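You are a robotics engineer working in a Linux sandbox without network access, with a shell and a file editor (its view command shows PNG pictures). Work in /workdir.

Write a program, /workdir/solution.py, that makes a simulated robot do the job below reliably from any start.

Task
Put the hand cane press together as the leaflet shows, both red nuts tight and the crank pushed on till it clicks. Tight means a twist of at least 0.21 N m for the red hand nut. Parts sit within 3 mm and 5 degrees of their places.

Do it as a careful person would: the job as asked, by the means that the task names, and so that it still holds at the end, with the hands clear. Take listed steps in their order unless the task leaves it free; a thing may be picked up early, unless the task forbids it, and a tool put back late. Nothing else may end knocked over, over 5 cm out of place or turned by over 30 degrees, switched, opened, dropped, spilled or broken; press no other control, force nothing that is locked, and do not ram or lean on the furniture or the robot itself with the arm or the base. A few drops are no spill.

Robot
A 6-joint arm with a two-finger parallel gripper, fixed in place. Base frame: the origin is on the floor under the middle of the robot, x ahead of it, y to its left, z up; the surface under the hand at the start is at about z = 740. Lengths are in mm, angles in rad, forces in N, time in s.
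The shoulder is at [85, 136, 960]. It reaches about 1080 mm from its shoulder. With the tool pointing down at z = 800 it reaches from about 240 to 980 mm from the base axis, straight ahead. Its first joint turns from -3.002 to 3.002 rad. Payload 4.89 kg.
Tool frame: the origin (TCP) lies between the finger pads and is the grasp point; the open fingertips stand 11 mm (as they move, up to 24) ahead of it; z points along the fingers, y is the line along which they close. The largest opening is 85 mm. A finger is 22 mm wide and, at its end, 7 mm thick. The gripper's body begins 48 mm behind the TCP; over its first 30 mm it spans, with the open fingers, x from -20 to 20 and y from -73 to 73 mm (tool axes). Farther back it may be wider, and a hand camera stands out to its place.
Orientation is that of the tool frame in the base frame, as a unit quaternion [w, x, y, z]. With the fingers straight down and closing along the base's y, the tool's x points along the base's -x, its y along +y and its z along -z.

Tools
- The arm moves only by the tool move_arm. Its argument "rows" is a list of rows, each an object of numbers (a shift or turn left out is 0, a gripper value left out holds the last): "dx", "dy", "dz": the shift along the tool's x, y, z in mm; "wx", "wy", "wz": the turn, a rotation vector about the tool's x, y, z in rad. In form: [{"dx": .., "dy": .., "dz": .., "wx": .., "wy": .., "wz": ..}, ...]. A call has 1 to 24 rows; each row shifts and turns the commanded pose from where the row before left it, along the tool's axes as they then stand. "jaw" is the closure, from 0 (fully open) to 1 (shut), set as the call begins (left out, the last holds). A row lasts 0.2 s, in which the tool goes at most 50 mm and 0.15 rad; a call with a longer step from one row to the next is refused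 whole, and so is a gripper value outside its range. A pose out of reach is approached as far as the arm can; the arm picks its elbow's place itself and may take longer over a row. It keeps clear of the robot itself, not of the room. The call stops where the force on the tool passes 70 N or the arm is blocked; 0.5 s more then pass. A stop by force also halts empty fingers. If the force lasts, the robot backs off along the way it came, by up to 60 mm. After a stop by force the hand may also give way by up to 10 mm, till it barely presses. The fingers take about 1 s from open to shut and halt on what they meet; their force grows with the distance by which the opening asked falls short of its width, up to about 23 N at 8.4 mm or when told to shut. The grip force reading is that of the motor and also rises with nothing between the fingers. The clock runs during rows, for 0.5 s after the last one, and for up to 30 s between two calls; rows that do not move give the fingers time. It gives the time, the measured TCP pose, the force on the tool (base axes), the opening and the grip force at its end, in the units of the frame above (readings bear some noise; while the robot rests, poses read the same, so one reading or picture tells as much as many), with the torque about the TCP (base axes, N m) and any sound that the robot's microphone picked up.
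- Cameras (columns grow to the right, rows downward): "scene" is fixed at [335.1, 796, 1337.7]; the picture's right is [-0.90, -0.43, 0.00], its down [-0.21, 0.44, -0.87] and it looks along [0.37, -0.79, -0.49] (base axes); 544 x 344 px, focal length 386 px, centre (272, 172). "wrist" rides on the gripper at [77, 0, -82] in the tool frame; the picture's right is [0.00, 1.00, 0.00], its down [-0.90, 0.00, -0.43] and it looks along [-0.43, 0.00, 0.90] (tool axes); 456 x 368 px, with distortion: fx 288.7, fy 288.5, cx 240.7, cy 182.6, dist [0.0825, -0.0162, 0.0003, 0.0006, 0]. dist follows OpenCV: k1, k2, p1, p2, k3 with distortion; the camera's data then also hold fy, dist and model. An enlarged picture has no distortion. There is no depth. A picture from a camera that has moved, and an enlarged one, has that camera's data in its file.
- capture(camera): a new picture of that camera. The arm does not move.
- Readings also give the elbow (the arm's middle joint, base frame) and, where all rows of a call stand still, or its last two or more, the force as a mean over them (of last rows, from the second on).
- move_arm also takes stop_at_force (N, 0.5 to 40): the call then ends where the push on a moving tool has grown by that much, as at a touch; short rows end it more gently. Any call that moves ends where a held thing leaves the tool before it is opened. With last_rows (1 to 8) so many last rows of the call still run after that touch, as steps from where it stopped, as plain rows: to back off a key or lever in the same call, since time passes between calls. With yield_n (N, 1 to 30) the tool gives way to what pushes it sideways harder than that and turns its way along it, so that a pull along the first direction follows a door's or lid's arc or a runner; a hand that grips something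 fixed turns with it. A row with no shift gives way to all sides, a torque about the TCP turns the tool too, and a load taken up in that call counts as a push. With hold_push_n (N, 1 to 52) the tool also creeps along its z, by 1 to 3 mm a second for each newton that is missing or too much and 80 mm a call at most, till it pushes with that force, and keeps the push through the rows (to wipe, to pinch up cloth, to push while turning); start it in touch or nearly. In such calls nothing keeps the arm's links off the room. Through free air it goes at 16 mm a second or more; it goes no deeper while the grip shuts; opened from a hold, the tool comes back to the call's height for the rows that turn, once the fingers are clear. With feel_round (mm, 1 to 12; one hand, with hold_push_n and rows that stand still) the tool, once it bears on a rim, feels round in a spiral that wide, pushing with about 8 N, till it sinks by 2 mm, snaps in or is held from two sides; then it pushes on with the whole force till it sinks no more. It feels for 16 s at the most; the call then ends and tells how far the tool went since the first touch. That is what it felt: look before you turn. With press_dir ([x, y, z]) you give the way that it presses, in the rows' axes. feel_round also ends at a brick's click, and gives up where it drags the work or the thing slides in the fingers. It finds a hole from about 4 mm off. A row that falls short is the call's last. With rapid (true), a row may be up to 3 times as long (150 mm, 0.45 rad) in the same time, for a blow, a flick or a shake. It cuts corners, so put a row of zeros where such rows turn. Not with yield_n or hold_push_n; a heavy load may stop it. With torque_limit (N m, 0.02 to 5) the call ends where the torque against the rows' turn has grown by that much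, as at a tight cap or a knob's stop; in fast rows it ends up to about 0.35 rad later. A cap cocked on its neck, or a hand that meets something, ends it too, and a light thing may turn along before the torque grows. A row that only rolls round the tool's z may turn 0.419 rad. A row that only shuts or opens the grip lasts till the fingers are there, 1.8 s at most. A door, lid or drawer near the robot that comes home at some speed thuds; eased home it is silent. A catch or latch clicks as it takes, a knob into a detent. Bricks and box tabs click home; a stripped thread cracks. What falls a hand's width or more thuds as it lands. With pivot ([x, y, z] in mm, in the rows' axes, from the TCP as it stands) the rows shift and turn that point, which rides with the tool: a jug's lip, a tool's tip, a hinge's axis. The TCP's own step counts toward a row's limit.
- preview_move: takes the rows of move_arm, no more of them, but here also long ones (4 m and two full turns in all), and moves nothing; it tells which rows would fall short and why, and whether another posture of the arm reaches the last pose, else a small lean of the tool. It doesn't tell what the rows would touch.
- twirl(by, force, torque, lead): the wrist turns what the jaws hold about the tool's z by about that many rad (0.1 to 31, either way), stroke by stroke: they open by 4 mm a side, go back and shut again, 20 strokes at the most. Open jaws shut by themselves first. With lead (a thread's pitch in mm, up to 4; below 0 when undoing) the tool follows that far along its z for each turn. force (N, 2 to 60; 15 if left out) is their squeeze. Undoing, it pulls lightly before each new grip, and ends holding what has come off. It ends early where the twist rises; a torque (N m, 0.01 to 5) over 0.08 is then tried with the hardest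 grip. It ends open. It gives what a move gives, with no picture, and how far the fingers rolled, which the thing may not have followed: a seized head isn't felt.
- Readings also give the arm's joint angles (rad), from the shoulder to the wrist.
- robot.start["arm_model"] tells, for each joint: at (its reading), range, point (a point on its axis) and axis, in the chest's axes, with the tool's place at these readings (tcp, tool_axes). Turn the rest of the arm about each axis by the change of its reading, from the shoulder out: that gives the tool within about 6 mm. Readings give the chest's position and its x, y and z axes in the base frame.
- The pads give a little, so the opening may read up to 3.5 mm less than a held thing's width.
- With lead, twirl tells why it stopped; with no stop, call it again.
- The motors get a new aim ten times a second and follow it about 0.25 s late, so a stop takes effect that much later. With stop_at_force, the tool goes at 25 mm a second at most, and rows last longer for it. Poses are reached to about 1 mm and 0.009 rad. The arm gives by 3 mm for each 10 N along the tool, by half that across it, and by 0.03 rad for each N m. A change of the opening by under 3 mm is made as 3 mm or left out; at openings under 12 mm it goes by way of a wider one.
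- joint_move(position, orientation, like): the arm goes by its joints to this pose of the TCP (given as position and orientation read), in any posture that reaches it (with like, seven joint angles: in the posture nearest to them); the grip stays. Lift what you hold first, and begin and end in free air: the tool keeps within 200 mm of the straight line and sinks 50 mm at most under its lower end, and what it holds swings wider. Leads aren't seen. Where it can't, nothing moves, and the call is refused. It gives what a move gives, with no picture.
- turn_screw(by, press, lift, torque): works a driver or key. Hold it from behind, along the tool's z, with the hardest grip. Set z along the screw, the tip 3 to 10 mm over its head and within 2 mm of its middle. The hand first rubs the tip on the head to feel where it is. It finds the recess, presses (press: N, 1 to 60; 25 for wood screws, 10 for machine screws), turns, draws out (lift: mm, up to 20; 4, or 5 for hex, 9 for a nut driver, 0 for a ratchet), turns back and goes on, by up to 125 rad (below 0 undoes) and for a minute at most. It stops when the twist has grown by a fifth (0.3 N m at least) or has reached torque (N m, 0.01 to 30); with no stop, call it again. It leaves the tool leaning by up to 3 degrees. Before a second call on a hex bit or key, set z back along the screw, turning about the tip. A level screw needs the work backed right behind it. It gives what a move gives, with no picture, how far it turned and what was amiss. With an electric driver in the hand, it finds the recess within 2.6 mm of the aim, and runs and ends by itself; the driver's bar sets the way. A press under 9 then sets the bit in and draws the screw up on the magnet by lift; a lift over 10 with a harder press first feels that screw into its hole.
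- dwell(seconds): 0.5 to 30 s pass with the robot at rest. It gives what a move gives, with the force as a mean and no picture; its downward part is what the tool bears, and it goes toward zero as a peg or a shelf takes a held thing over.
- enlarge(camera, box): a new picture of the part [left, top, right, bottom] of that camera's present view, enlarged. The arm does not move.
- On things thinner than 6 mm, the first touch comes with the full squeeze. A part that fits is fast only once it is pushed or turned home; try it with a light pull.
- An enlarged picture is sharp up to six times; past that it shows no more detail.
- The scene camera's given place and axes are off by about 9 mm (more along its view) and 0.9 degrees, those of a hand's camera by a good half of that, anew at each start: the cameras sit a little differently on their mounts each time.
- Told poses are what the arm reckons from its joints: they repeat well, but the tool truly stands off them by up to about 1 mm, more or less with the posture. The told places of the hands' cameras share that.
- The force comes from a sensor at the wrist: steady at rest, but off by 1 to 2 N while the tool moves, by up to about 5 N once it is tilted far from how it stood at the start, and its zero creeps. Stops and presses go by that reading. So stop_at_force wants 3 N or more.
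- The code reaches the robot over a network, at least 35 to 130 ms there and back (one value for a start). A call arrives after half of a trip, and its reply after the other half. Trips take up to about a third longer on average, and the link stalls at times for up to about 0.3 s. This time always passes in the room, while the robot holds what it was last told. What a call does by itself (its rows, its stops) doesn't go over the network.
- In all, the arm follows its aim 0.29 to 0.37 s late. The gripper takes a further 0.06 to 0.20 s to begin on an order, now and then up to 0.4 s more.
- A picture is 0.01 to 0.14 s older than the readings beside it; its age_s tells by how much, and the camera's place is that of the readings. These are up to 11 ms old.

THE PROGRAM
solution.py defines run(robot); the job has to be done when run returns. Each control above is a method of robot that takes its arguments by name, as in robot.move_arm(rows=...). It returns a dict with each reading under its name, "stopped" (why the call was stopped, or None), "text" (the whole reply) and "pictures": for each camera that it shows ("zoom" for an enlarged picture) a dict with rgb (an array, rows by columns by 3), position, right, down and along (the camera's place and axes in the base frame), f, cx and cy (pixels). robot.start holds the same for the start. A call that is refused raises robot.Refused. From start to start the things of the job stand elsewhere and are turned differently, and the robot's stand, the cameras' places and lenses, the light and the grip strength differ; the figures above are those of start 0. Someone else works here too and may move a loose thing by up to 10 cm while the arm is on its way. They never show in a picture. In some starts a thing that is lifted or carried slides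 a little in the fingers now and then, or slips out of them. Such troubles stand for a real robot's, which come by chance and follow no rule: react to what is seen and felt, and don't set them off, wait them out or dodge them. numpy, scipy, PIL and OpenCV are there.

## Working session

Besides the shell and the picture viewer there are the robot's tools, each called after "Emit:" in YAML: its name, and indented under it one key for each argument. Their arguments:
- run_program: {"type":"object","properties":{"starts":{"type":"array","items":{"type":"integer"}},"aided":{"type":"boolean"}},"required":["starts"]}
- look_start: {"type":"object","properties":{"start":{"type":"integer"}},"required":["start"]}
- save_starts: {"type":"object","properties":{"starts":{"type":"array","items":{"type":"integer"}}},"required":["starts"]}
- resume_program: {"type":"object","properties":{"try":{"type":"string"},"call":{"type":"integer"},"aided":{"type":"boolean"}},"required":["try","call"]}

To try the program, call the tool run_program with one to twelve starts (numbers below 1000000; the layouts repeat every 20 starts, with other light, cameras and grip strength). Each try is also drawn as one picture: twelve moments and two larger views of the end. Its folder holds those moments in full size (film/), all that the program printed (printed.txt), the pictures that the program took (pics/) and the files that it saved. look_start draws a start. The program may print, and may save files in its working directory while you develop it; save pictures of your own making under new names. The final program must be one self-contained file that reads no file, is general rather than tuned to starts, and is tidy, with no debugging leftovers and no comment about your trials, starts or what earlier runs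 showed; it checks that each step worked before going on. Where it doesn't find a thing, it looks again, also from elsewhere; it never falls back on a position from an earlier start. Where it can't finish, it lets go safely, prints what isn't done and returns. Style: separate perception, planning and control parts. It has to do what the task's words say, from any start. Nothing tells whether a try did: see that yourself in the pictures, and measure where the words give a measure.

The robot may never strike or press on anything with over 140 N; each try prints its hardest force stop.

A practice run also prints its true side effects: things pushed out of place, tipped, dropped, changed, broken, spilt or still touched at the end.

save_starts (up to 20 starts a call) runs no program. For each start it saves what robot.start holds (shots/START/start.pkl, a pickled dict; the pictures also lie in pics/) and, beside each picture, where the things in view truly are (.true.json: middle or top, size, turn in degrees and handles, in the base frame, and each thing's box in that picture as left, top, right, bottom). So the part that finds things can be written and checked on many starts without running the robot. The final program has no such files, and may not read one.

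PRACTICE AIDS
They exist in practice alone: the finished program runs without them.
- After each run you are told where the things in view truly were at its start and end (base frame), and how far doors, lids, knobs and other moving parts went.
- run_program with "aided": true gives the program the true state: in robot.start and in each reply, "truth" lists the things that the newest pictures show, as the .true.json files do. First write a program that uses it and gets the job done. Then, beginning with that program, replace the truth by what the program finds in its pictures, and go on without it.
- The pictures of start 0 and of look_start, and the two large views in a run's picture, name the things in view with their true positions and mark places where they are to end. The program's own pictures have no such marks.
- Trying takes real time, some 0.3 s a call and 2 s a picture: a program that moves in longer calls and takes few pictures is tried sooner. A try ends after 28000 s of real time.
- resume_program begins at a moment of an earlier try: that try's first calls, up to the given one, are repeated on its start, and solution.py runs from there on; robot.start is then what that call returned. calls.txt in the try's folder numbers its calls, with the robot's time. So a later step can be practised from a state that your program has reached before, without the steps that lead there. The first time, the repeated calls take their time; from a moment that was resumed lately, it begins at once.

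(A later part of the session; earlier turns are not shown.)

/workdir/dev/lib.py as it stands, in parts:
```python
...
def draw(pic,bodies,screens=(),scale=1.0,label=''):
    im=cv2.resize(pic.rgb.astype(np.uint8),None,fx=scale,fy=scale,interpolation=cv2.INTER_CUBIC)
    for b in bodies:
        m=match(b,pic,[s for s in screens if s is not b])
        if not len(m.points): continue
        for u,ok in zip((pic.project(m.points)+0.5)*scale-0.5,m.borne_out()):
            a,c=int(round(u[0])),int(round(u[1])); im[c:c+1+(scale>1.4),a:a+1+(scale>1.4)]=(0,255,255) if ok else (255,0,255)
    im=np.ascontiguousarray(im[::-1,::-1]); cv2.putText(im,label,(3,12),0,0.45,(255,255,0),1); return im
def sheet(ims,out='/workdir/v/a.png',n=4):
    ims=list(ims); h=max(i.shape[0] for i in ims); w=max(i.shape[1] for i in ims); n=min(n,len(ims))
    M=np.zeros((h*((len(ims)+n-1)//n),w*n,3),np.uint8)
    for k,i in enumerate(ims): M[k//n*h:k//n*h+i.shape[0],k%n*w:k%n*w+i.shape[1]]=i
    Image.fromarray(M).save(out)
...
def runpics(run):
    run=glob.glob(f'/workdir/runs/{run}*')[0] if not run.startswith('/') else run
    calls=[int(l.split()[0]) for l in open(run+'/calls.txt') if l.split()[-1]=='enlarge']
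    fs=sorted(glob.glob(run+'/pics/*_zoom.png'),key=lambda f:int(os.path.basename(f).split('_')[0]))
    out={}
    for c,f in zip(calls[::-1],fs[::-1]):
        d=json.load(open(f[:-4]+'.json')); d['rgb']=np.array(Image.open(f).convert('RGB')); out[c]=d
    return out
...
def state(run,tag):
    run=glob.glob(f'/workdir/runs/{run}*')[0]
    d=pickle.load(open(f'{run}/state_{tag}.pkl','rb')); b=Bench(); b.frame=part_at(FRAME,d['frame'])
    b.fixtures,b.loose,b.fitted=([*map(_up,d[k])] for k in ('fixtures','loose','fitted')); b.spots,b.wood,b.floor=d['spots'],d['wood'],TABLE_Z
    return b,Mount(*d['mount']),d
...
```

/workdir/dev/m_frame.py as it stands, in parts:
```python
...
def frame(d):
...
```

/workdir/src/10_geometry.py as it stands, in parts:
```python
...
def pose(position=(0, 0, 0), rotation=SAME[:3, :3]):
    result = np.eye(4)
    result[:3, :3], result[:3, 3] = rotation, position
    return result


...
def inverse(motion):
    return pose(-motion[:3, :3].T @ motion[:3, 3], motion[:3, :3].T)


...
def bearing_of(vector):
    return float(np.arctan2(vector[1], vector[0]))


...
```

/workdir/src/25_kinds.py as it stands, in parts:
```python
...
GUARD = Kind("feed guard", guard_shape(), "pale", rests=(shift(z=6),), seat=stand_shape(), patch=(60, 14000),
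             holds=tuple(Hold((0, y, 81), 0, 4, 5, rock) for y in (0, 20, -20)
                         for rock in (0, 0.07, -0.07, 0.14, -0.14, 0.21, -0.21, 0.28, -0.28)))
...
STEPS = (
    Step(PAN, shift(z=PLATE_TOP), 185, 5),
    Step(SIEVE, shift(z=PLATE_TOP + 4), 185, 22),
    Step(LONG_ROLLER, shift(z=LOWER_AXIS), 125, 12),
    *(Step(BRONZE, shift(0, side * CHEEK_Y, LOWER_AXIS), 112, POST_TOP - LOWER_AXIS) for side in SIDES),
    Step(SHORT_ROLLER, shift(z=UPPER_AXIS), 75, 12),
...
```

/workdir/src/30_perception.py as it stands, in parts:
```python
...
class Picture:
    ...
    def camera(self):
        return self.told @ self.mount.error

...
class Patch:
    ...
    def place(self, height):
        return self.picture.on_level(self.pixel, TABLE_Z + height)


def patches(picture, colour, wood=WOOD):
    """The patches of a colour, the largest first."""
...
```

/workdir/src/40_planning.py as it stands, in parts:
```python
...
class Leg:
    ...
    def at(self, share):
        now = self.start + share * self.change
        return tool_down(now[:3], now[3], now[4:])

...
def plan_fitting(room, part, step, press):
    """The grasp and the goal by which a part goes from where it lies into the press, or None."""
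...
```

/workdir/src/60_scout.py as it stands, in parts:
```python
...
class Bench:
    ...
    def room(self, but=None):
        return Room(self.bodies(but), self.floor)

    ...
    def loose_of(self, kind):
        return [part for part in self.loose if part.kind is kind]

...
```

Emit:
run_program:
  starts: [100,101,102,103,114,115]

```text
start 100: the program ran to its end; ended at 1221 s after 408 calls; force stops 0; side effects: none; picture: runs/018_start100/film.png
truly, at the start (base frame, mm): juice pan middle [879.0, 195.0, 753.0], turned -59.0 degrees; juice sieve middle [908.0, 368.0, 758.0], turned -42.0 degrees; long-shaft roller middle [641.0, 319.0, 780.0], turned 172.0 degrees; short-shaft roller middle [726.0, 319.0, 780.0], turned 172.0 degrees; bronze bearing middle [809.0, -340.0, 765.0], turned 25.0 degrees; nylon bearing middle [644.0, -9.0, 760.0], turned 1.0 degrees; bronze bearing middle [612.0, -110.0, 765.0], turned -92.0 degrees; nylon bearing middle [653.0, -394.0, 760.0], turned 71.0 degrees; top bridge middle [658.0, -303.0, 752.0], turned 180.0 degrees; feed guard middle [1018.0, -278.0, 789.0], turned -126.0 degrees; red hand nut middle [627.0, 176.0, 750.0], turned -70.0 degrees; red hand nut middle [676.0, -205.0, 750.0], turned -8.0 degrees; hand crank middle [844.0, -194.0, 752.0], turned -145.0 degrees
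truly, at the end (base frame, mm): juice pan middle [790.0, -5.0, 763.0], turned -90.0 degrees; juice sieve middle [791.0, -6.0, 772.0], turned -90.0 degrees; long-shaft roller middle [790.0, -9.0, 817.0], turned 0.0 degrees; short-shaft roller middle [790.0, 2.0, 868.0], turned 180.0 degrees; nylon bearing middle [790.0, 57.0, 888.0], turned -90.0 degrees; nylon bearing middle [790.0, -67.0, 888.0], turned 90.0 degrees; top bridge middle [790.0, -5.0, 920.0], turned -90.0 degrees; feed guard middle [752.0, -5.0, 843.0], turned -90.0 degrees; red hand nut middle [816.0, 57.0, 926.0], turned -50.0 degrees; red hand nut middle [764.0, -67.0, 926.0], turned 3.0 degrees; hand crank middle [791.0, -122.0, 789.0], turned 180.0 degrees
The press is together: both nuts are tight and the crank has clicked on.

start 101: the program ran to its end; ended at 1258 s after 431 calls; force stops 0; side effects: none; picture: runs/018_start101/film.png
truly, at the start (base frame, mm): juice pan middle [759.0, 285.0, 753.0], turned -132.0 degrees; juice sieve middle [744.0, 528.0, 758.0], turned 19.0 degrees; long-shaft roller middle [523.0, 407.0, 780.0], turned 162.0 degrees; short-shaft roller middle [606.0, 392.0, 780.0], turned 162.0 degrees; bronze bearing middle [563.0, 121.0, 765.0], turned 55.0 degrees; nylon bearing middle [492.0, -126.0, 760.0], turned -103.0 degrees; bronze bearing middle [503.0, 14.0, 765.0], turned -38.0 degrees; nylon bearing middle [668.0, -48.0, 760.0], turned 92.0 degrees; top bridge middle [631.0, -185.0, 752.0], turned -114.0 degrees; feed guard middle [895.0, -233.0, 789.0], turned -123.0 degrees; red hand nut middle [516.0, 240.0, 750.0], turned -13.0 degrees; red hand nut middle [640.0, 254.0, 750.0], turned -135.0 degrees; hand crank middle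 [803.0, -77.0, 752.0], turned -145.0 degrees
truly, at the end (base frame, mm): juice pan middle [691.0, 96.0, 763.0], turned -90.0 degrees; juice sieve middle [691.0, 96.0, 772.0], turned 89.0 degrees; long-shaft roller middle [690.0, 91.0, 817.0], turned 0.0 degrees; short-shaft roller middle [690.0, 102.0, 867.0], turned -180.0 degrees; nylon bearing middle [690.0, 158.0, 888.0], turned -90.0 degrees; bronze bearing middle [690.0, 33.0, 843.0], turned -90.0 degrees; nylon bearing middle [690.0, 33.0, 888.0], turned -90.0 degrees; top bridge middle [691.0, 95.0, 920.0], turned -90.0 degrees; feed guard middle [650.0, 105.0, 869.0], turned -89.0 degrees; red hand nut middle [664.0, 33.0, 926.0], turned -4.0 degrees; red hand nut middle [716.0, 157.0, 926.0], turned -176.0 degrees; hand crank middle [690.0, -22.0, 789.0], turned 180.0 degrees; guard stand middle [895.0, -233.0, 753.0], turned -123.0 degrees; cane press leaflet middle [1009.0, 166.0, 873.0], turned -95.0 degrees
The press is together: both nuts are tight and the crank has clicked on.

start 102: the program ran to its end; ended at 1436 s after 537 calls; force stops 0; side effects: none; picture: runs/018_start102/film.png
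truly, at the start (base frame, mm): juice pan middle [952.0, 171.0, 753.0], turned 68.0 degrees; juice sieve middle [880.0, 399.0, 758.0], turned -152.0 degrees; long-shaft roller middle [666.0, 274.0, 780.0], turned -172.0 degrees; short-shaft roller middle [747.0, 298.0, 780.0], turned -172.0 degrees; bronze bearing middle [675.0, -5.0, 765.0], turned 78.0 degrees; nylon bearing middle [695.0, -122.0, 760.0], turned 92.0 degrees; bronze bearing middle [663.0, -370.0, 765.0], turned -47.0 degrees; nylon bearing middle [639.0, -197.0, 760.0], turned 138.0 degrees; top bridge middle [793.0, -365.0, 752.0], turned 76.0 degrees; feed guard middle [969.0, -363.0, 789.0], turned -62.0 degrees; red hand nut middle [721.0, -180.0, 750.0], turned -51.0 degrees; red hand nut middle [819.0, 156.0, 750.0], turned -68.0 degrees; hand crank middle [966.0, -200.0, 752.0], turned -154.0 degrees
truly, at the end (base frame, mm): juice pan middle [840.0, -4.0, 763.0], turned -90.0 degrees; juice sieve middle [840.0, -3.0, 772.0], turned -90.0 degrees; long-shaft roller middle [840.0, -9.0, 817.0], turned 0.0 degrees; short-shaft roller middle [840.0, 3.0, 867.0], turned -180.0 degrees; nylon bearing middle [840.0, 57.0, 888.0], turned 90.0 degrees; bronze bearing middle [840.0, -67.0, 843.0], turned -90.0 degrees; nylon bearing middle [840.0, -68.0, 888.0], turned 90.0 degrees; top bridge middle [841.0, -5.0, 920.0], turned 90.0 degrees; feed guard middle [800.0, -2.0, 833.0], turned 90.0 degrees; red hand nut middle [814.0, -67.0, 926.0], turned -108.0 degrees; hand crank middle [839.0, -123.0, 789.0], turned 180.0 degrees; guard stand middle [969.0, -363.0, 753.0], turned -61.0 degrees; cane press leaflet middle [1162.0, 10.0, 873.0], turned -94.0 degrees
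The press is together: both nuts are tight and the crank has clicked on.

start 103: the program ran to its end; ended at 9 s after 4 calls; force stops 0; side effects: none; picture: runs/018_start103/film.png
truly, at the start (base frame, mm): juice pan middle [776.0, 233.0, 753.0], turned -123.0 degrees; juice sieve middle [850.0, 418.0, 758.0], turned 73.0 degrees; long-shaft roller middle [541.0, 376.0, 780.0], turned -165.0 degrees; short-shaft roller middle [619.0, 410.0, 780.0], turned -165.0 degrees; bronze bearing middle [592.0, 136.0, 765.0], turned 139.0 degrees; nylon bearing middle [618.0, -254.0, 760.0], turned -152.0 degrees; bronze bearing middle [474.0, -12.0, 765.0], turned -16.0 degrees; nylon bearing middle [536.0, 144.0, 760.0], turned 6.0 degrees; top bridge middle [566.0, -101.0, 752.0], turned 77.0 degrees; feed guard middle [830.0, -245.0, 789.0], turned -93.0 degrees; red hand nut middle [563.0, 71.0, 750.0], turned -124.0 degrees; red hand nut middle [706.0, -45.0, 750.0], turned 143.0 degrees; hand crank middle [810.0, -120.0, 752.0], turned -142.0 degrees; roller cradle middle [580.0, 392.0, 760.0], turned -75.0 degrees
truly, at the end (base frame, mm): juice pan middle [776.0, 233.0, 753.0], turned -123.0 degrees; juice sieve middle [850.0, 418.0, 758.0], turned 73.0 degrees; long-shaft roller middle [541.0, 376.0, 780.0], turned -165.0 degrees; short-shaft roller middle [619.0, 410.0, 780.0], turned -165.0 degrees; bronze bearing middle [592.0, 136.0, 765.0], turned 139.0 degrees; nylon bearing middle [618.0, -254.0, 760.0], turned -152.0 degrees; bronze bearing middle [474.0, -12.0, 765.0], turned -16.0 degrees; nylon bearing middle [536.0, 144.0, 760.0], turned 6.0 degrees; top bridge middle [566.0, -101.0, 752.0], turned 77.0 degrees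; feed guard middle [830.0, -245.0, 789.0], turned -93.0 degrees; red hand nut middle [563.0, 71.0, 750.0], turned -124.0 degrees; red hand nut middle [706.0, -45.0, 750.0], turned 143.0 degrees; hand crank middle [810.0, -120.0, 752.0], turned -142.0 degrees
Stopped because the camera can't be brought to look there. Not fitted: juice pan, juice sieve, long-shaft roller, bronze bearing, bronze bearing, short-shaft roller, nylon bearing, nylon bearing, feed guard, top bridge, red hand nut, red hand nut, hand crank.

start 114: the program ran to its end; ended at 1316 s after 425 calls; force stops 0; side effects: none; picture: runs/018_start114/film.png
truly, at the start (base frame, mm): juice pan middle [916.0, 334.0, 753.0], turned -80.0 degrees; juice sieve middle [1008.0, 486.0, 758.0], turned -100.0 degrees; long-shaft roller middle [688.0, 416.0, 780.0], turned 172.0 degrees; short-shaft roller middle [773.0, 417.0, 780.0], turned 172.0 degrees; bronze bearing middle [964.0, 195.0, 765.0], turned 162.0 degrees; nylon bearing middle [645.0, -243.0, 760.0], turned 61.0 degrees; bronze bearing middle [640.0, -176.0, 765.0], turned -98.0 degrees; nylon bearing middle [796.0, -41.0, 760.0], turned 155.0 degrees; top bridge middle [751.0, -191.0, 752.0], turned -94.0 degrees; feed guard middle [968.0, -212.0, 789.0], turned -81.0 degrees; red hand nut middle [736.0, -56.0, 750.0], turned -5.0 degrees; red hand nut middle [679.0, 90.0, 750.0], turned 118.0 degrees; hand crank middle [906.0, -75.0, 752.0], turned -104.0 degrees
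truly, at the end (base frame, mm): juice pan middle [840.0, 144.0, 763.0], turned 90.0 degrees; juice sieve middle [842.0, 142.0, 772.0], turned -90.0 degrees; long-shaft roller middle [840.0, 141.0, 817.0], turned 0.0 degrees; short-shaft roller middle [840.0, 153.0, 868.0], turned -180.0 degrees; bronze bearing middle [840.0, 83.0, 843.0], turned -90.0 degrees; nylon bearing middle [840.0, 207.0, 888.0], turned 90.0 degrees; bronze bearing middle [840.0, 208.0, 843.0], turned -90.0 degrees; nylon bearing middle [840.0, 83.0, 888.0], turned 90.0 degrees; top bridge middle [840.0, 145.0, 920.0], turned -90.0 degrees; feed guard middle [801.0, 143.0, 830.0], turned 180.0 degrees; red hand nut middle [814.0, 83.0, 926.0], turned 10.0 degrees; red hand nut middle [866.0, 207.0, 926.0], turned 138.0 degrees; hand crank middle [841.0, 27.0, 789.0], turned -180.0 degrees; cane press leaflet middle [1121.0, 71.0, 873.0], turned -87.0 degrees; guard stand middle [968.0, -212.0, 753.0], turned -81.0 degrees
The press is together: both nuts are tight and the crank has clicked on.

start 115: the program ran to its end; ended at 247 s after 108 calls; force stops 0; side effects: hp pan is still touched; picture: runs/018_start115/film.png
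truly, at the start (base frame, mm): juice pan middle [983.0, 463.0, 753.0], turned -154.0 degrees; juice sieve middle [988.0, 114.0, 758.0], turned -176.0 degrees; long-shaft roller middle [683.0, 297.0, 780.0], turned 178.0 degrees; short-shaft roller middle [768.0, 306.0, 780.0], turned 178.0 degrees; bronze bearing middle [653.0, -6.0, 765.0], turned -66.0 degrees; nylon bearing middle [832.0, -127.0, 760.0], turned -120.0 degrees; bronze bearing middle [715.0, -93.0, 765.0], turned -104.0 degrees; nylon bearing middle [734.0, 73.0, 760.0], turned -171.0 degrees; top bridge middle [733.0, -265.0, 752.0], turned 25.0 degrees; feed guard middle [941.0, -232.0, 789.0], turned -74.0 degrees; red hand nut middle [679.0, 112.0, 750.0], turned -139.0 degrees; red hand nut middle [820.0, -36.0, 750.0], turned 142.0 degrees; hand crank middle [959.0, -106.0, 752.0], turned -148.0 degrees
truly, at the end (base frame, mm): juice pan middle [824.0, 96.0, 1048.0], turned 90.0 degrees; juice sieve middle [988.0, 114.0, 758.0], turned -176.0 degrees; long-shaft roller middle [683.0, 297.0, 780.0], turned 178.0 degrees; short-shaft roller middle [768.0, 306.0, 780.0], turned 178.0 degrees; bronze bearing middle [653.0, -6.0, 765.0], turned -66.0 degrees; nylon bearing middle [832.0, -127.0, 760.0], turned -120.0 degrees; bronze bearing middle [715.0, -93.0, 765.0], turned -104.0 degrees; nylon bearing middle [734.0, 73.0, 760.0], turned -171.0 degrees; top bridge middle [733.0, -265.0, 752.0], turned 25.0 degrees; feed guard middle [941.0, -232.0, 789.0], turned -74.0 degrees; red hand nut middle [679.0, 112.0, 750.0], turned -139.0 degrees; red hand nut middle [820.0, -36.0, 750.0], turned 142.0 degrees; hand crank middle [959.0, -106.0, 752.0], turned -148.0 degrees; cane press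 leaflet middle [1152.0, 39.0, 873.0], turned -89.0 degrees; roller cradle middle [725.0, 301.0, 760.0], turned -92.0 degrees
Stopped because row 1 steps farther than a row can; nothing moved. Not fitted: juice pan, juice sieve, long-shaft roller, bronze bearing, bronze bearing, short-shaft roller, nylon bearing, nylon bearing, feed guard, top bridge, red hand nut, red hand nut, hand crank.
```

```bash
cd /workdir; for s in 100 101 102 114; do echo "--- $s"; awk '/== feed guard/{p=1} /== top bridge/{p=0} p' runs/018_start$s/log.txt | cut -c1-150 | grep -v -e SAVED -e cpu; done; echo; tail -12 runs/018_start115/log.txt | cut -c1-150; cat runs/018_start103/calls.txt
```

```text
--- 100
265 == feed guard
267 grasp Hold(centre=(0, 0, 81), closing=0, width=4, depth=5, rock=-0.21, roll=0.0) 1.01 60.02
271 seen 0.59 [4.1 2.6 0.0 | 0.0 -0.0 -0.1]
275 gripped 4.10 [0.7 0.3 -0.7 | -0.1 0.2 -0.0] [-0.7 0.3 1.8] 30.50
276 lifted [-0.5 0.9 -2.2] (-0.09 -0.08 -0.02)
277 load 0.76 [-0.2 -0.2 0.2 | 0.4 -0.5 0.1]
280 load 0.84 [-0.1 0.0 0.8 | 0.0 0.0 -0.1]
280 press 0.70 [-0.3 0.2 0.4 | -0.0 -0.0 -0.0]
283 load 0.89 [-0.2 -0.1 1.0 | 0.1 0.0 -0.1]
283 press 0.62 [-0.3 0.1 0.1 | 0.0 0.0 -0.0]
287 settled [0.4 -1.0 68.9 | -0.3 -0.0 0.1] [0.2 0.5 -1.1]
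288 in [0.6 0.2 -4.6 | -0.1 -0.1 0.1] [0.5 1.8 3.1]
292 placed 0.84 [2.0 0.3 -0.2 | -0.1 -0.4 0.1]
--- 101
272 == feed guard
274 grasp Hold(centre=(0, 0, 81), closing=0, width=4, depth=5, rock=0, roll=0.0) 0.00 26
277 seen 0.61 [0.7 -8.0 -0.0 | 0.0 -0.2 0.2]
281 gripped 4.00 [0.6 0.1 -0.4 | -0.2 -0.3 -0.1] [-0.5 -0.8 -0.1] 32.80
282 lifted [-0.6 -0.4 -2.5] (0.05 -0.09 0.00)
283 load 0.83 [-0.2 0.2 2.5 | -1.3 0.7 0.1]
286 load 0.82 [0.4 -0.2 1.0 | -0.1 -0.3 0.1]
286 press 0.53 [-0.1 -0.0 0.0 | 0.0 0.0 0.0]
289 load 0.85 [-0.2 0.2 1.6 | 0.1 0.2 0.0]
289 press 0.63 [-0.5 0.0 -0.1 | 0.0 0.0 -0.0]
293 settled [-0.4 -0.1 69.1 | 0.2 -0.0 -0.5] [-0.4 -0.5 -1.7]
294 in [0.4 0.2 41.1 | 0.5 -0.2 0.2] [-0.8 -0.5 -2.2]
296 load 0.77 [-0.2 0.1 0.1 | 0.6 -1.2 -0.9]
296 press 0.60 [-0.3 -0.1 0.1 | -0.0 0.0 -0.0]
299 load 0.75 [0.0 -0.0 -0.1 | 0.1 0.1 -0.1]
299 press 0.56 [-0.3 -0.2 -0.2 | -0.0 0.0 0.0]
303 settled [-0.3 -0.6 68.8 | -0.1 0.1 -0.1] [-0.9 0.2 -1.7]
304 in [0.2 -0.4 36.8 | 0.1 -0.0 -0.1] [-0.9 -0.3 -2.2]
305 STOP stopped in row 12: it sank and bears again, or is held from two sides; the commanded pose is now the measured one
306 felt in [1.0 -10.6 2.1 | 5.0 -0.3 0.5] [-0.1 0.0 0.9]
310 placed 0.61 [-0.8 0.0 -0.0 | 0.0 0.2 0.8]
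--- 102
286 == feed guard
288 grasp Hold(centre=(0, 20, 81), closing=0, width=4, depth=5, rock=0, roll=0.0) 0.38 26
292 seen 0.47 [1.8 -0.6 -0.0 | 0.0 0.1 -1.9]
296 gripped 4.10 [0.3 0.3 -0.4 | -0.2 -0.2 -0.3] [1.7 0.8 -1.4] 37.70
297 lifted [0.5 1.1 -4.1] (-0.18 0.07 -0.07)
298 load 0.69 [1.0 0.3 1.4 | 1.1 -2.0 0.7]
301 load 0.61 [-1.6 0.2 1.8 | -0.9 -5.2 -0.1]
301 press 0.47 [0.0 0.2 0.1 | 0.0 0.0 0.0]
304 load 0.64 [-2.6 0.0 1.0 | -0.1 -3.3 0.2]
304 press 0.64 [0.0 -0.0 0.1 | -0.0 0.0 0.1]
305 settled [0.5 0.3 69.0 | -0.0 -0.3 -0.2] [1.4 1.2 -3.0]
306 in [0.2 0.7 35.6 | -0.4 -0.3 -0.0] [1.3 1.3 -4.0]
308 load 0.66 [-2.4 0.1 0.5 | -0.2 -2.0 0.5]
308 press 0.53 [0.1 0.4 0.1 | 0.0 0.0 0.0]
311 load 0.65 [-2.5 0.0 -0.3 | 0.2 -1.3 0.1]
311 press 0.58 [-0.3 0.3 0.0 | 0.0 0.0 0.1]
312 settled [-0.2 0.3 69.0 | 0.2 0.0 0.0] [1.7 2.2 -3.5]
313 in [0.5 0.1 26.1 | -0.3 -0.2 -0.2] [1.4 1.3 -3.8]
314 STOP stopped in row 12: it sank and bears again, or is held from two sides; the commanded pose is now the measured one
315 felt in [1.1 -0.9 4.7 | -8.7 -1.0 0.5] [2.1 2.0 -2.6]
317 load 0.46 [-1.2 -0.2 0.2 | -1.0 -0.2 0.9]
317 press 0.56 [0.2 0.4 -0.3 | 0.0 -0.0 0.0]
320 load 0.54 [-0.3 -0.2 -0.2 | -0.1 0.7 0.1]
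320 press 0.51 [-0.1 0.3 0.0 | -0.0 -0.0 0.1]
324 settled [-0.3 2.4 70.0 | 0.3 0.0 0.1] [0.3 16.5 12.3]
325 in [0.5 5.6 63.9 | 0.7 0.1 0.2] [1.6 2.3 -2.7]
326 STOP stopped in row 12: it sank and bears again, or is held from two sides; the commanded pose is now the measured one
327 felt in [-0.3 6.6 4.8 | -6.6 -0.8 1.2] [1.1 2.5 -2.2]
328 TROUBLE the feed guard doesn't go in
332 load 0.44 [-0.7 -0.4 0.1 | 1.1 -0.2 0.5]
334 down [-1.3 -0.0 -7.8 | -0.0 0.3 -0.1]
336 == feed guard
339 gone feed guard 0.31
341 hunt (feed guard)
343 fits ((guar 0.44))
343 lead pale 549 [1028.8 -393.3 770.0] feed guard
345 grasp Hold(centre=(0, 0, 81), closing=0, width=4, depth=5, rock=-0.07, roll=0.0) 0.68 37.34
348 seen 0.19 [-8.1 -2.4 0.0 | -0.0 0.0 -2.9]
348 TROUBLE the feed guard isn't where it was
349 == feed guard
352 hunt (feed guard)
354 fits ((guar 0.36))
354 lead pale 777 [1006.3 -389.5 770.0] feed guard
356 grasp Hold(centre=(0, 0, 81), closing=0, width=4, depth=5, rock=0, roll=0.0) 0.28 26
359 seen 0.19 [10.9 0.4 -0.0 | -0.0 0.0 -6.1]
359 TROUBLE the feed guard isn't where it was
360 == feed guard
363 hunt (feed guard)
365 fits ((guar 0.36))
365 lead pale 728 [1014.1 -390.1 770.0] feed guard
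367 grasp Hold(centre=(0, 20, 81), closing=0, width=4, depth=5, rock=0, roll=0.0) 0.38 26
370 seen 0.29 [9.6 -0.3 -0.0 | -0.0 -0.0 -8.9]
370 TROUBLE the feed guard isn't where it was
371 == feed guard
374 hunt (feed guard)
376 fits ((guar 0.39))
376 lead pale 751 [1013.6 -388.8 770.0] feed guard
378 grasp Hold(centre=(0, 0, 81), closing=0, width=4, depth=5, rock=0, roll=0.0) 0.28 26
381 seen 0.25 [11.6 0.2 -0.0 | -0.0 -0.0 -4.8]
381 TROUBLE the feed guard isn't where it was
382 == feed guard
385 hunt (feed guard)
387 fits ((guar 0.38))
387 lead pale 709 [1013.3 -389.6 770.0] feed guard
389 gone feed guard 0.33
391 hunt (feed guard)
393 fits ((guar 0.37))
393 lead pale 544 [1030.0 -390.6 770.0] feed guard
395 grasp Hold(centre=(0, 0, 81), closing=0, width=4, depth=5, rock=-0.07, roll=0.0) 0.68 37.34
398 seen 0.75 [-9.7 -2.5 0.0 | -0.0 0.2 0.1]
402 gripped 4.10 [0.1 0.0 0.8 | 0.2 -0.1 -0.2] [1.5 1.5 -1.1] 37.30
403 lifted [1.4 1.5 -4.2] (-0.26 0.11 -0.13)
404 load 0.56 [-0.6 -1.1 1.3 | -0.6 0.3 -0.1]
407 load 0.60 [-0.2 -0.5 0.4 | -0.2 -0.0 -0.3]
407 press 0.40 [-0.0 0.5 -0.0 | 0.0 0.0 0.1]
410 load 0.64 [-0.3 -0.6 -0.2 | -0.3 0.1 -0.4]
410 press 0.56 [-0.2 0.3 0.3 | 0.0 -0.0 0.1]
412 settled [0.6 -0.3 69.0 | -0.2 -0.2 -0.1] [1.6 1.9 -3.4]
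413 in [1.0 -0.3 -7.3 | -0.1 -0.0 0.3] [1.3 1.1 -3.5]
417 placed 0.71 [-1.3 0.0 0.1 | -0.0 0.5 0.1]
--- 114
252 == feed guard
254 grasp Hold(centre=(0, 0, 81), closing=0, width=4, depth=5, rock=0, roll=0.0) 0.28 26
257 seen 0.70 [-0.2 0.4 -0.0 | 0.0 0.1 -0.1]
261 gripped 3.90 [0.2 -0.3 0.3 | 0.0 -0.0 -0.0] [-0.1 -0.2 0.0] 23.60
262 lifted [0.5 -0.6 -2.4] (0.03 0.06 -0.02)
263 load 0.83 [-1.3 -0.7 1.2 | -0.2 1.2 -0.2]
266 load 0.80 [-2.2 -0.1 0.2 | 0.4 -0.2 -0.4]
266 press 0.58 [-0.6 0.0 0.4 | 0.0 0.0 0.0]
269 load 0.77 [-1.4 0.0 0.3 | 0.0 0.6 -0.1]
269 press 0.67 [-0.7 0.3 0.4 | -0.0 0.0 0.1]
270 settled [-0.2 -0.7 69.2 | -0.3 0.1 0.0] [0.7 -0.1 -1.9]
271 in [0.5 -0.3 43.9 | -0.4 -0.1 0.2] [0.3 -0.6 -2.0]
273 load 0.68 [-0.1 0.3 0.0 | -0.6 1.4 0.5]
273 press 0.64 [-0.7 0.1 0.2 | -0.0 0.0 0.0]
276 load 0.69 [-0.0 0.1 0.1 | -0.0 1.3 0.1]
276 press 0.65 [-0.7 0.2 0.3 | 0.0 0.0 0.1]
280 settled [-0.8 0.8 69.4 | 0.1 0.2 -0.1] [0.9 -0.6 -1.7]
281 in [-0.1 0.4 42.6 | 0.1 0.2 -0.1] [0.3 -0.4 -1.9]
282 STOP stopped in row 12: it sank and bears again, or is held from two sides; the commanded pose is now the measured one
283 felt in [0.8 10.1 11.8 | -2.3 0.1 -0.4] [0.2 -0.1 -1.8]
285 load 0.70 [-0.4 0.1 -0.7 | -0.2 -1.3 0.1]
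285 press 0.64 [-0.5 -0.0 0.1 | 0.0 0.0 0.0]
288 load 0.70 [-0.1 0.1 -0.1 | 0.0 -0.0 -0.0]
288 press 0.67 [-0.2 -0.0 0.0 | -0.0 0.0 -0.0]
292 settled [0.1 -0.0 68.8 | -0.3 0.1 -0.4] [0.2 -0.3 -1.7]
293 in [0.3 0.9 22.5 | 0.4 -0.1 0.2] [0.3 0.3 -2.1]
295 felt in [-1.2 5.5 -8.4 | -7.9 0.4 -0.4] [1.0 -0.7 -2.4]
299 placed 0.60 [1.9 -0.6 -0.1 | 0.1 -0.2 -0.8]

81 gripped 3.00 [-0.3 -0.2 -0.7 | 0.0 -0.0 0.2] [0.1 -1.1 0.3] 27.40
82 lifted [0.1 -1.1 -1.4] (0.20 0.09 0.07)
83 load 0.80 [-0.5 -0.3 -0.6 | -0.7 -0.7 -0.1]
86 load 0.82 [-0.2 0.1 -0.0 | -0.4 -0.2 -0.0]
88 down [0.2 -0.3 -0.7 | 0.4 0.2 -0.1]
93 grasp Hold(centre=(-60.75, 0, 18), closing=0, width=1.5, depth=8, rock=0.0, roll=0.0) 0.30 23.50
96 seen 0.90 [0.1 -4.0 -0.5 | 0.1 -0.0 -0.8]
100 gripped 3.00 [-0.3 0.5 0.0 | 0.2 -0.1 -0.0] [-0.1 0.1 0.7] 27.30
101 lifted [0.1 -0.5 -1.6] (0.09 0.09 0.00)
102 load 0.78 [0.6 0.1 0.5 | 0.2 0.9 0.2]
106 load 0.84 [6.0 0.4 4.6 | 1.5 13.5 -0.0]
106 press 0.78 [0.1 -0.0 0.1 | -0.0 -0.0 -0.0]
1 0.1 s capture
2 5.7 s move_arm
3 5.8 s enlarge
4 8.8 s move_arm
```

```bash
cd /workdir && cat > dev/t12.py <<'EOF'
exec(open('/workdir/dev/lib.py').read())
ims=[]
for run,cs in (('018_start101',(274,277,283,286)),('018_start114',(254,257,263,266)),('018_start102',(288,292,298,301))):
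    P=runpics(run); b,m,d=state(run,8); part=b.loose_of(GUARD)[0]; print(part.middle,np.degrees(bearing_of(part.pose[:3,0])))
    g,goal=plan_fitting(b.room(but=part),part,STEPS[8],b.frame.pose)
    for i,c in enumerate(cs):
        pic=Picture(P[c],m,4 if i>1 else 85); exp=part.at(pic.tool@inverse(g.grip)) if i>1 else part
        ims.append(draw(pic,[exp],[b.frame],0.75,label=str(c)))
sheet(ims,n=4)
EOF
python3 dev/t12.py
```

```text
[ 894.76 -233.73  789.04] -32.939645813259425
[ 967.98 -212.16  788.24] 9.696521557391781
[ 966.64 -363.37  788.82] 30.091478696190357
```

View /workdir/v/a.png

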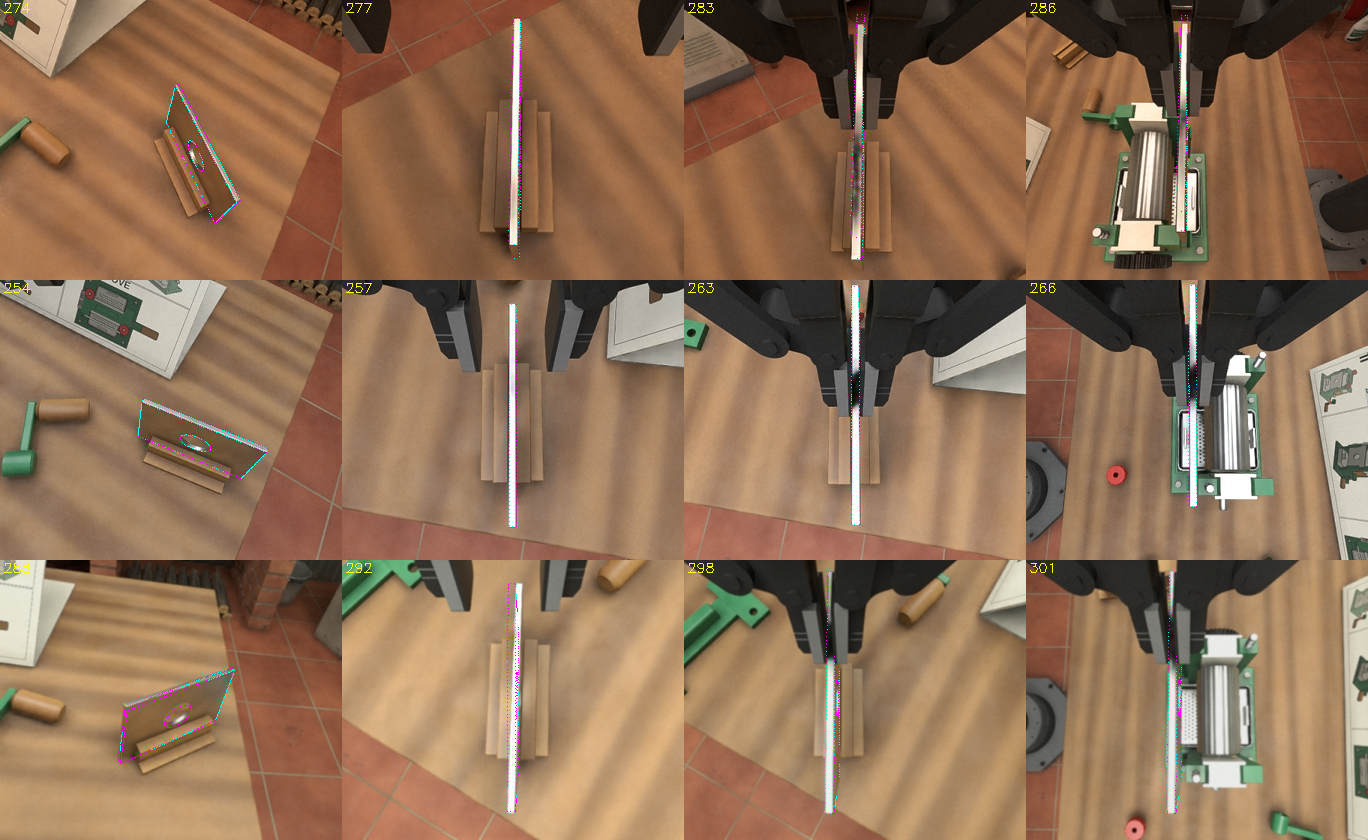

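```bash
cd /workdir && python3 - <<'EOF'
exec(open('/workdir/dev/lib.py').read())
P=runpics('018_start115'); Q=runpics('018_start103')
ims=[np.ascontiguousarray(P[c]['rgb'][::-1,::-1]) for c in (102,106)]+[np.ascontiguousarray(Q[3]['rgb'][::-1,::-1])]
sheet(ims,n=3)
pic=Picture(Q[3]); print(pic.camera[:3,3],[(round(p.area),p.place(50)) for p in patches(pic,'green')[:3]])
EOF
for s in 100 101 102 114; do echo "--- $s"; grep -E "TROUBLE|LOST|gone|hunt|again|felt|clicked|push|hangs|rocked|twirl|frame|leaflet|SOUND" runs/018_start$s/log.txt | grep -v -i guard | cut -c1-90 | sed 's/^[0-9]* //' | tr '\n' ';'; echo;  done
```

```text
[ -40.2  678.2 1139.7] [(90383, array([-251.92, 1448.45,  790.  ])), (467, array([ 744.67, 1957.36,  790.  ])), (338, array([ 171.71, 1212.84,  790.  ]))]
--- 100
leaflet [1093.6 48.6 872.4] 0.69;frame [790.6 -5.0 740.1] 0.04 0.76 [2.4 -1.5 -6.6 -7.7 1.7 -1.3];twirl 17.45 0.00 -3.25;twirl 15.71 0.00 0.02;twirl 4.38 0.33 0.82;twirl 0.00 0.33 -0.18;twirl 17.63 0.00 -3.24;twirl 15.71 0.00 -1.79;twirl 4.47 0.33 0.11;twirl 0.00 0.33 0.01;SOUND heard: snap;clicked True;crank hangs 0.65 [0.3 0.3 0.1 | -0.0 -1.6 0.3];rocked [-0.3 0.2 0.5 | 0.0 -0.2 0.2] [-0.2 0.3 1.8];placed again 0.66 [1.1 1.8 0.4 | -0.1 -1.7 0.0];
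--- 101
leaflet [1012.3 164.4 872.3] 0.73;frame [690.8 94.9 740.4] -0.04 0.75 [-3.6 1.6 -0.3 2.4 -7.9 -7.6];TROUBLE the juice pan isn't where it was;hunt (juice pan);STOP stopped in row 12: it sank and bears again, or is held from two sides; the comman;felt in [1.0 -10.6 2.1 | 5.0 -0.3 0.5] [-0.1 0.0 0.9];twirl 16.23 0.00 -2.21;twirl 15.71 0.00 -1.04;twirl 5.31 0.33 -0.74;twirl 0.00 0.33 0.26;twirl 17.45 0.00 -3.34;twirl 15.71 0.00 -2.14;twirl 4.85 0.33 -0.24;twirl 0.33 0.33 -0.14;SOUND heard: snap;clicked True;crank hangs 0.65 [0.1 1.0 -0.5 | -0.0 5.1 0.3];rocked [-0.0 0.7 0.1 | 0.1 0.0 0.1] [-0.6 -4.3 0.2];
--- 102
leaflet [1164.7 10.6 872.2] 0.59;frame [840.2 -5.2 740.3] -0.17 0.71 [-7.6 -2.3 7.4 5.8 -1.2 2.6];hunt (long-shaft roller);hunt (long-shaft roller);hunt (long-shaft roller);hunt (long-shaft roller);hunt (long-shaft roller);hunt (long-shaft roller);hunt (long-shaft roller);hunt (long-shaft roller);hunt (long-shaft roller);STOP stopped in row 12: it sank and bears again, or is held from two sides; the comman;felt in [1.1 -0.9 4.7 | -8.7 -1.0 0.5] [2.1 2.0 -2.6];STOP stopped in row 12: it sank and bears again, or is held from two sides; the comman;felt in [-0.3 6.6 4.8 | -6.6 -0.8 1.2] [1.1 2.5 -2.2];twirl 16.41 0.00 -3.33;twirl 15.71 0.00 -2.32;twirl 5.34 0.33 -1.17;twirl 0.00 0.33 -0.07;twirl 16.58 0.00 -1.86;twirl 15.71 0.00 -2.44;twirl 5.34 0.33 -1.34;twirl 0.00 0.33 -0.34;SOUND heard: snap;clicked True;crank hangs 0.65 [0.1 0.9 0.3 | -0.1 -0.7 0.3];rocked [0.4 1.0 -0.3 | 0.2 -0.0 -0.1] [2.7 -0.2 0.2];
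--- 114
leaflet [1124.4 68.6 872.2] 0.82;frame [840.3 144.3 739.8] 0.24 0.77 [0.5 5.1 0.4 -10.5 5.0 0.4];STOP stopped in row 12: it sank and bears again, or is held from two sides; the comman;felt in [0.8 10.1 11.8 | -2.3 0.1 -0.4] [0.2 -0.1 -1.8];felt in [-1.2 5.5 -8.4 | -7.9 0.4 -0.4] [1.0 -0.7 -2.4];twirl 17.28 0.00 -1.32;twirl 15.71 0.00 -3.07;twirl 4.92 0.33 -0.49;twirl 3.35 0.33 0.01;twirl 17.28 0.00 -2.43;twirl 15.88 0.00 -3.43;twirl 4.47 0.33 -0.13;twirl 5.43 0.33 0.37;SOUND heard: snap;clicked True;crank hangs 0.68 [0.3 0.4 -0.7 | 0.2 -1.5 0.3];rocked [0.7 0.6 -0.1 | -0.1 -0.1 0.2] [-1.2 0.0 -0.1];
```

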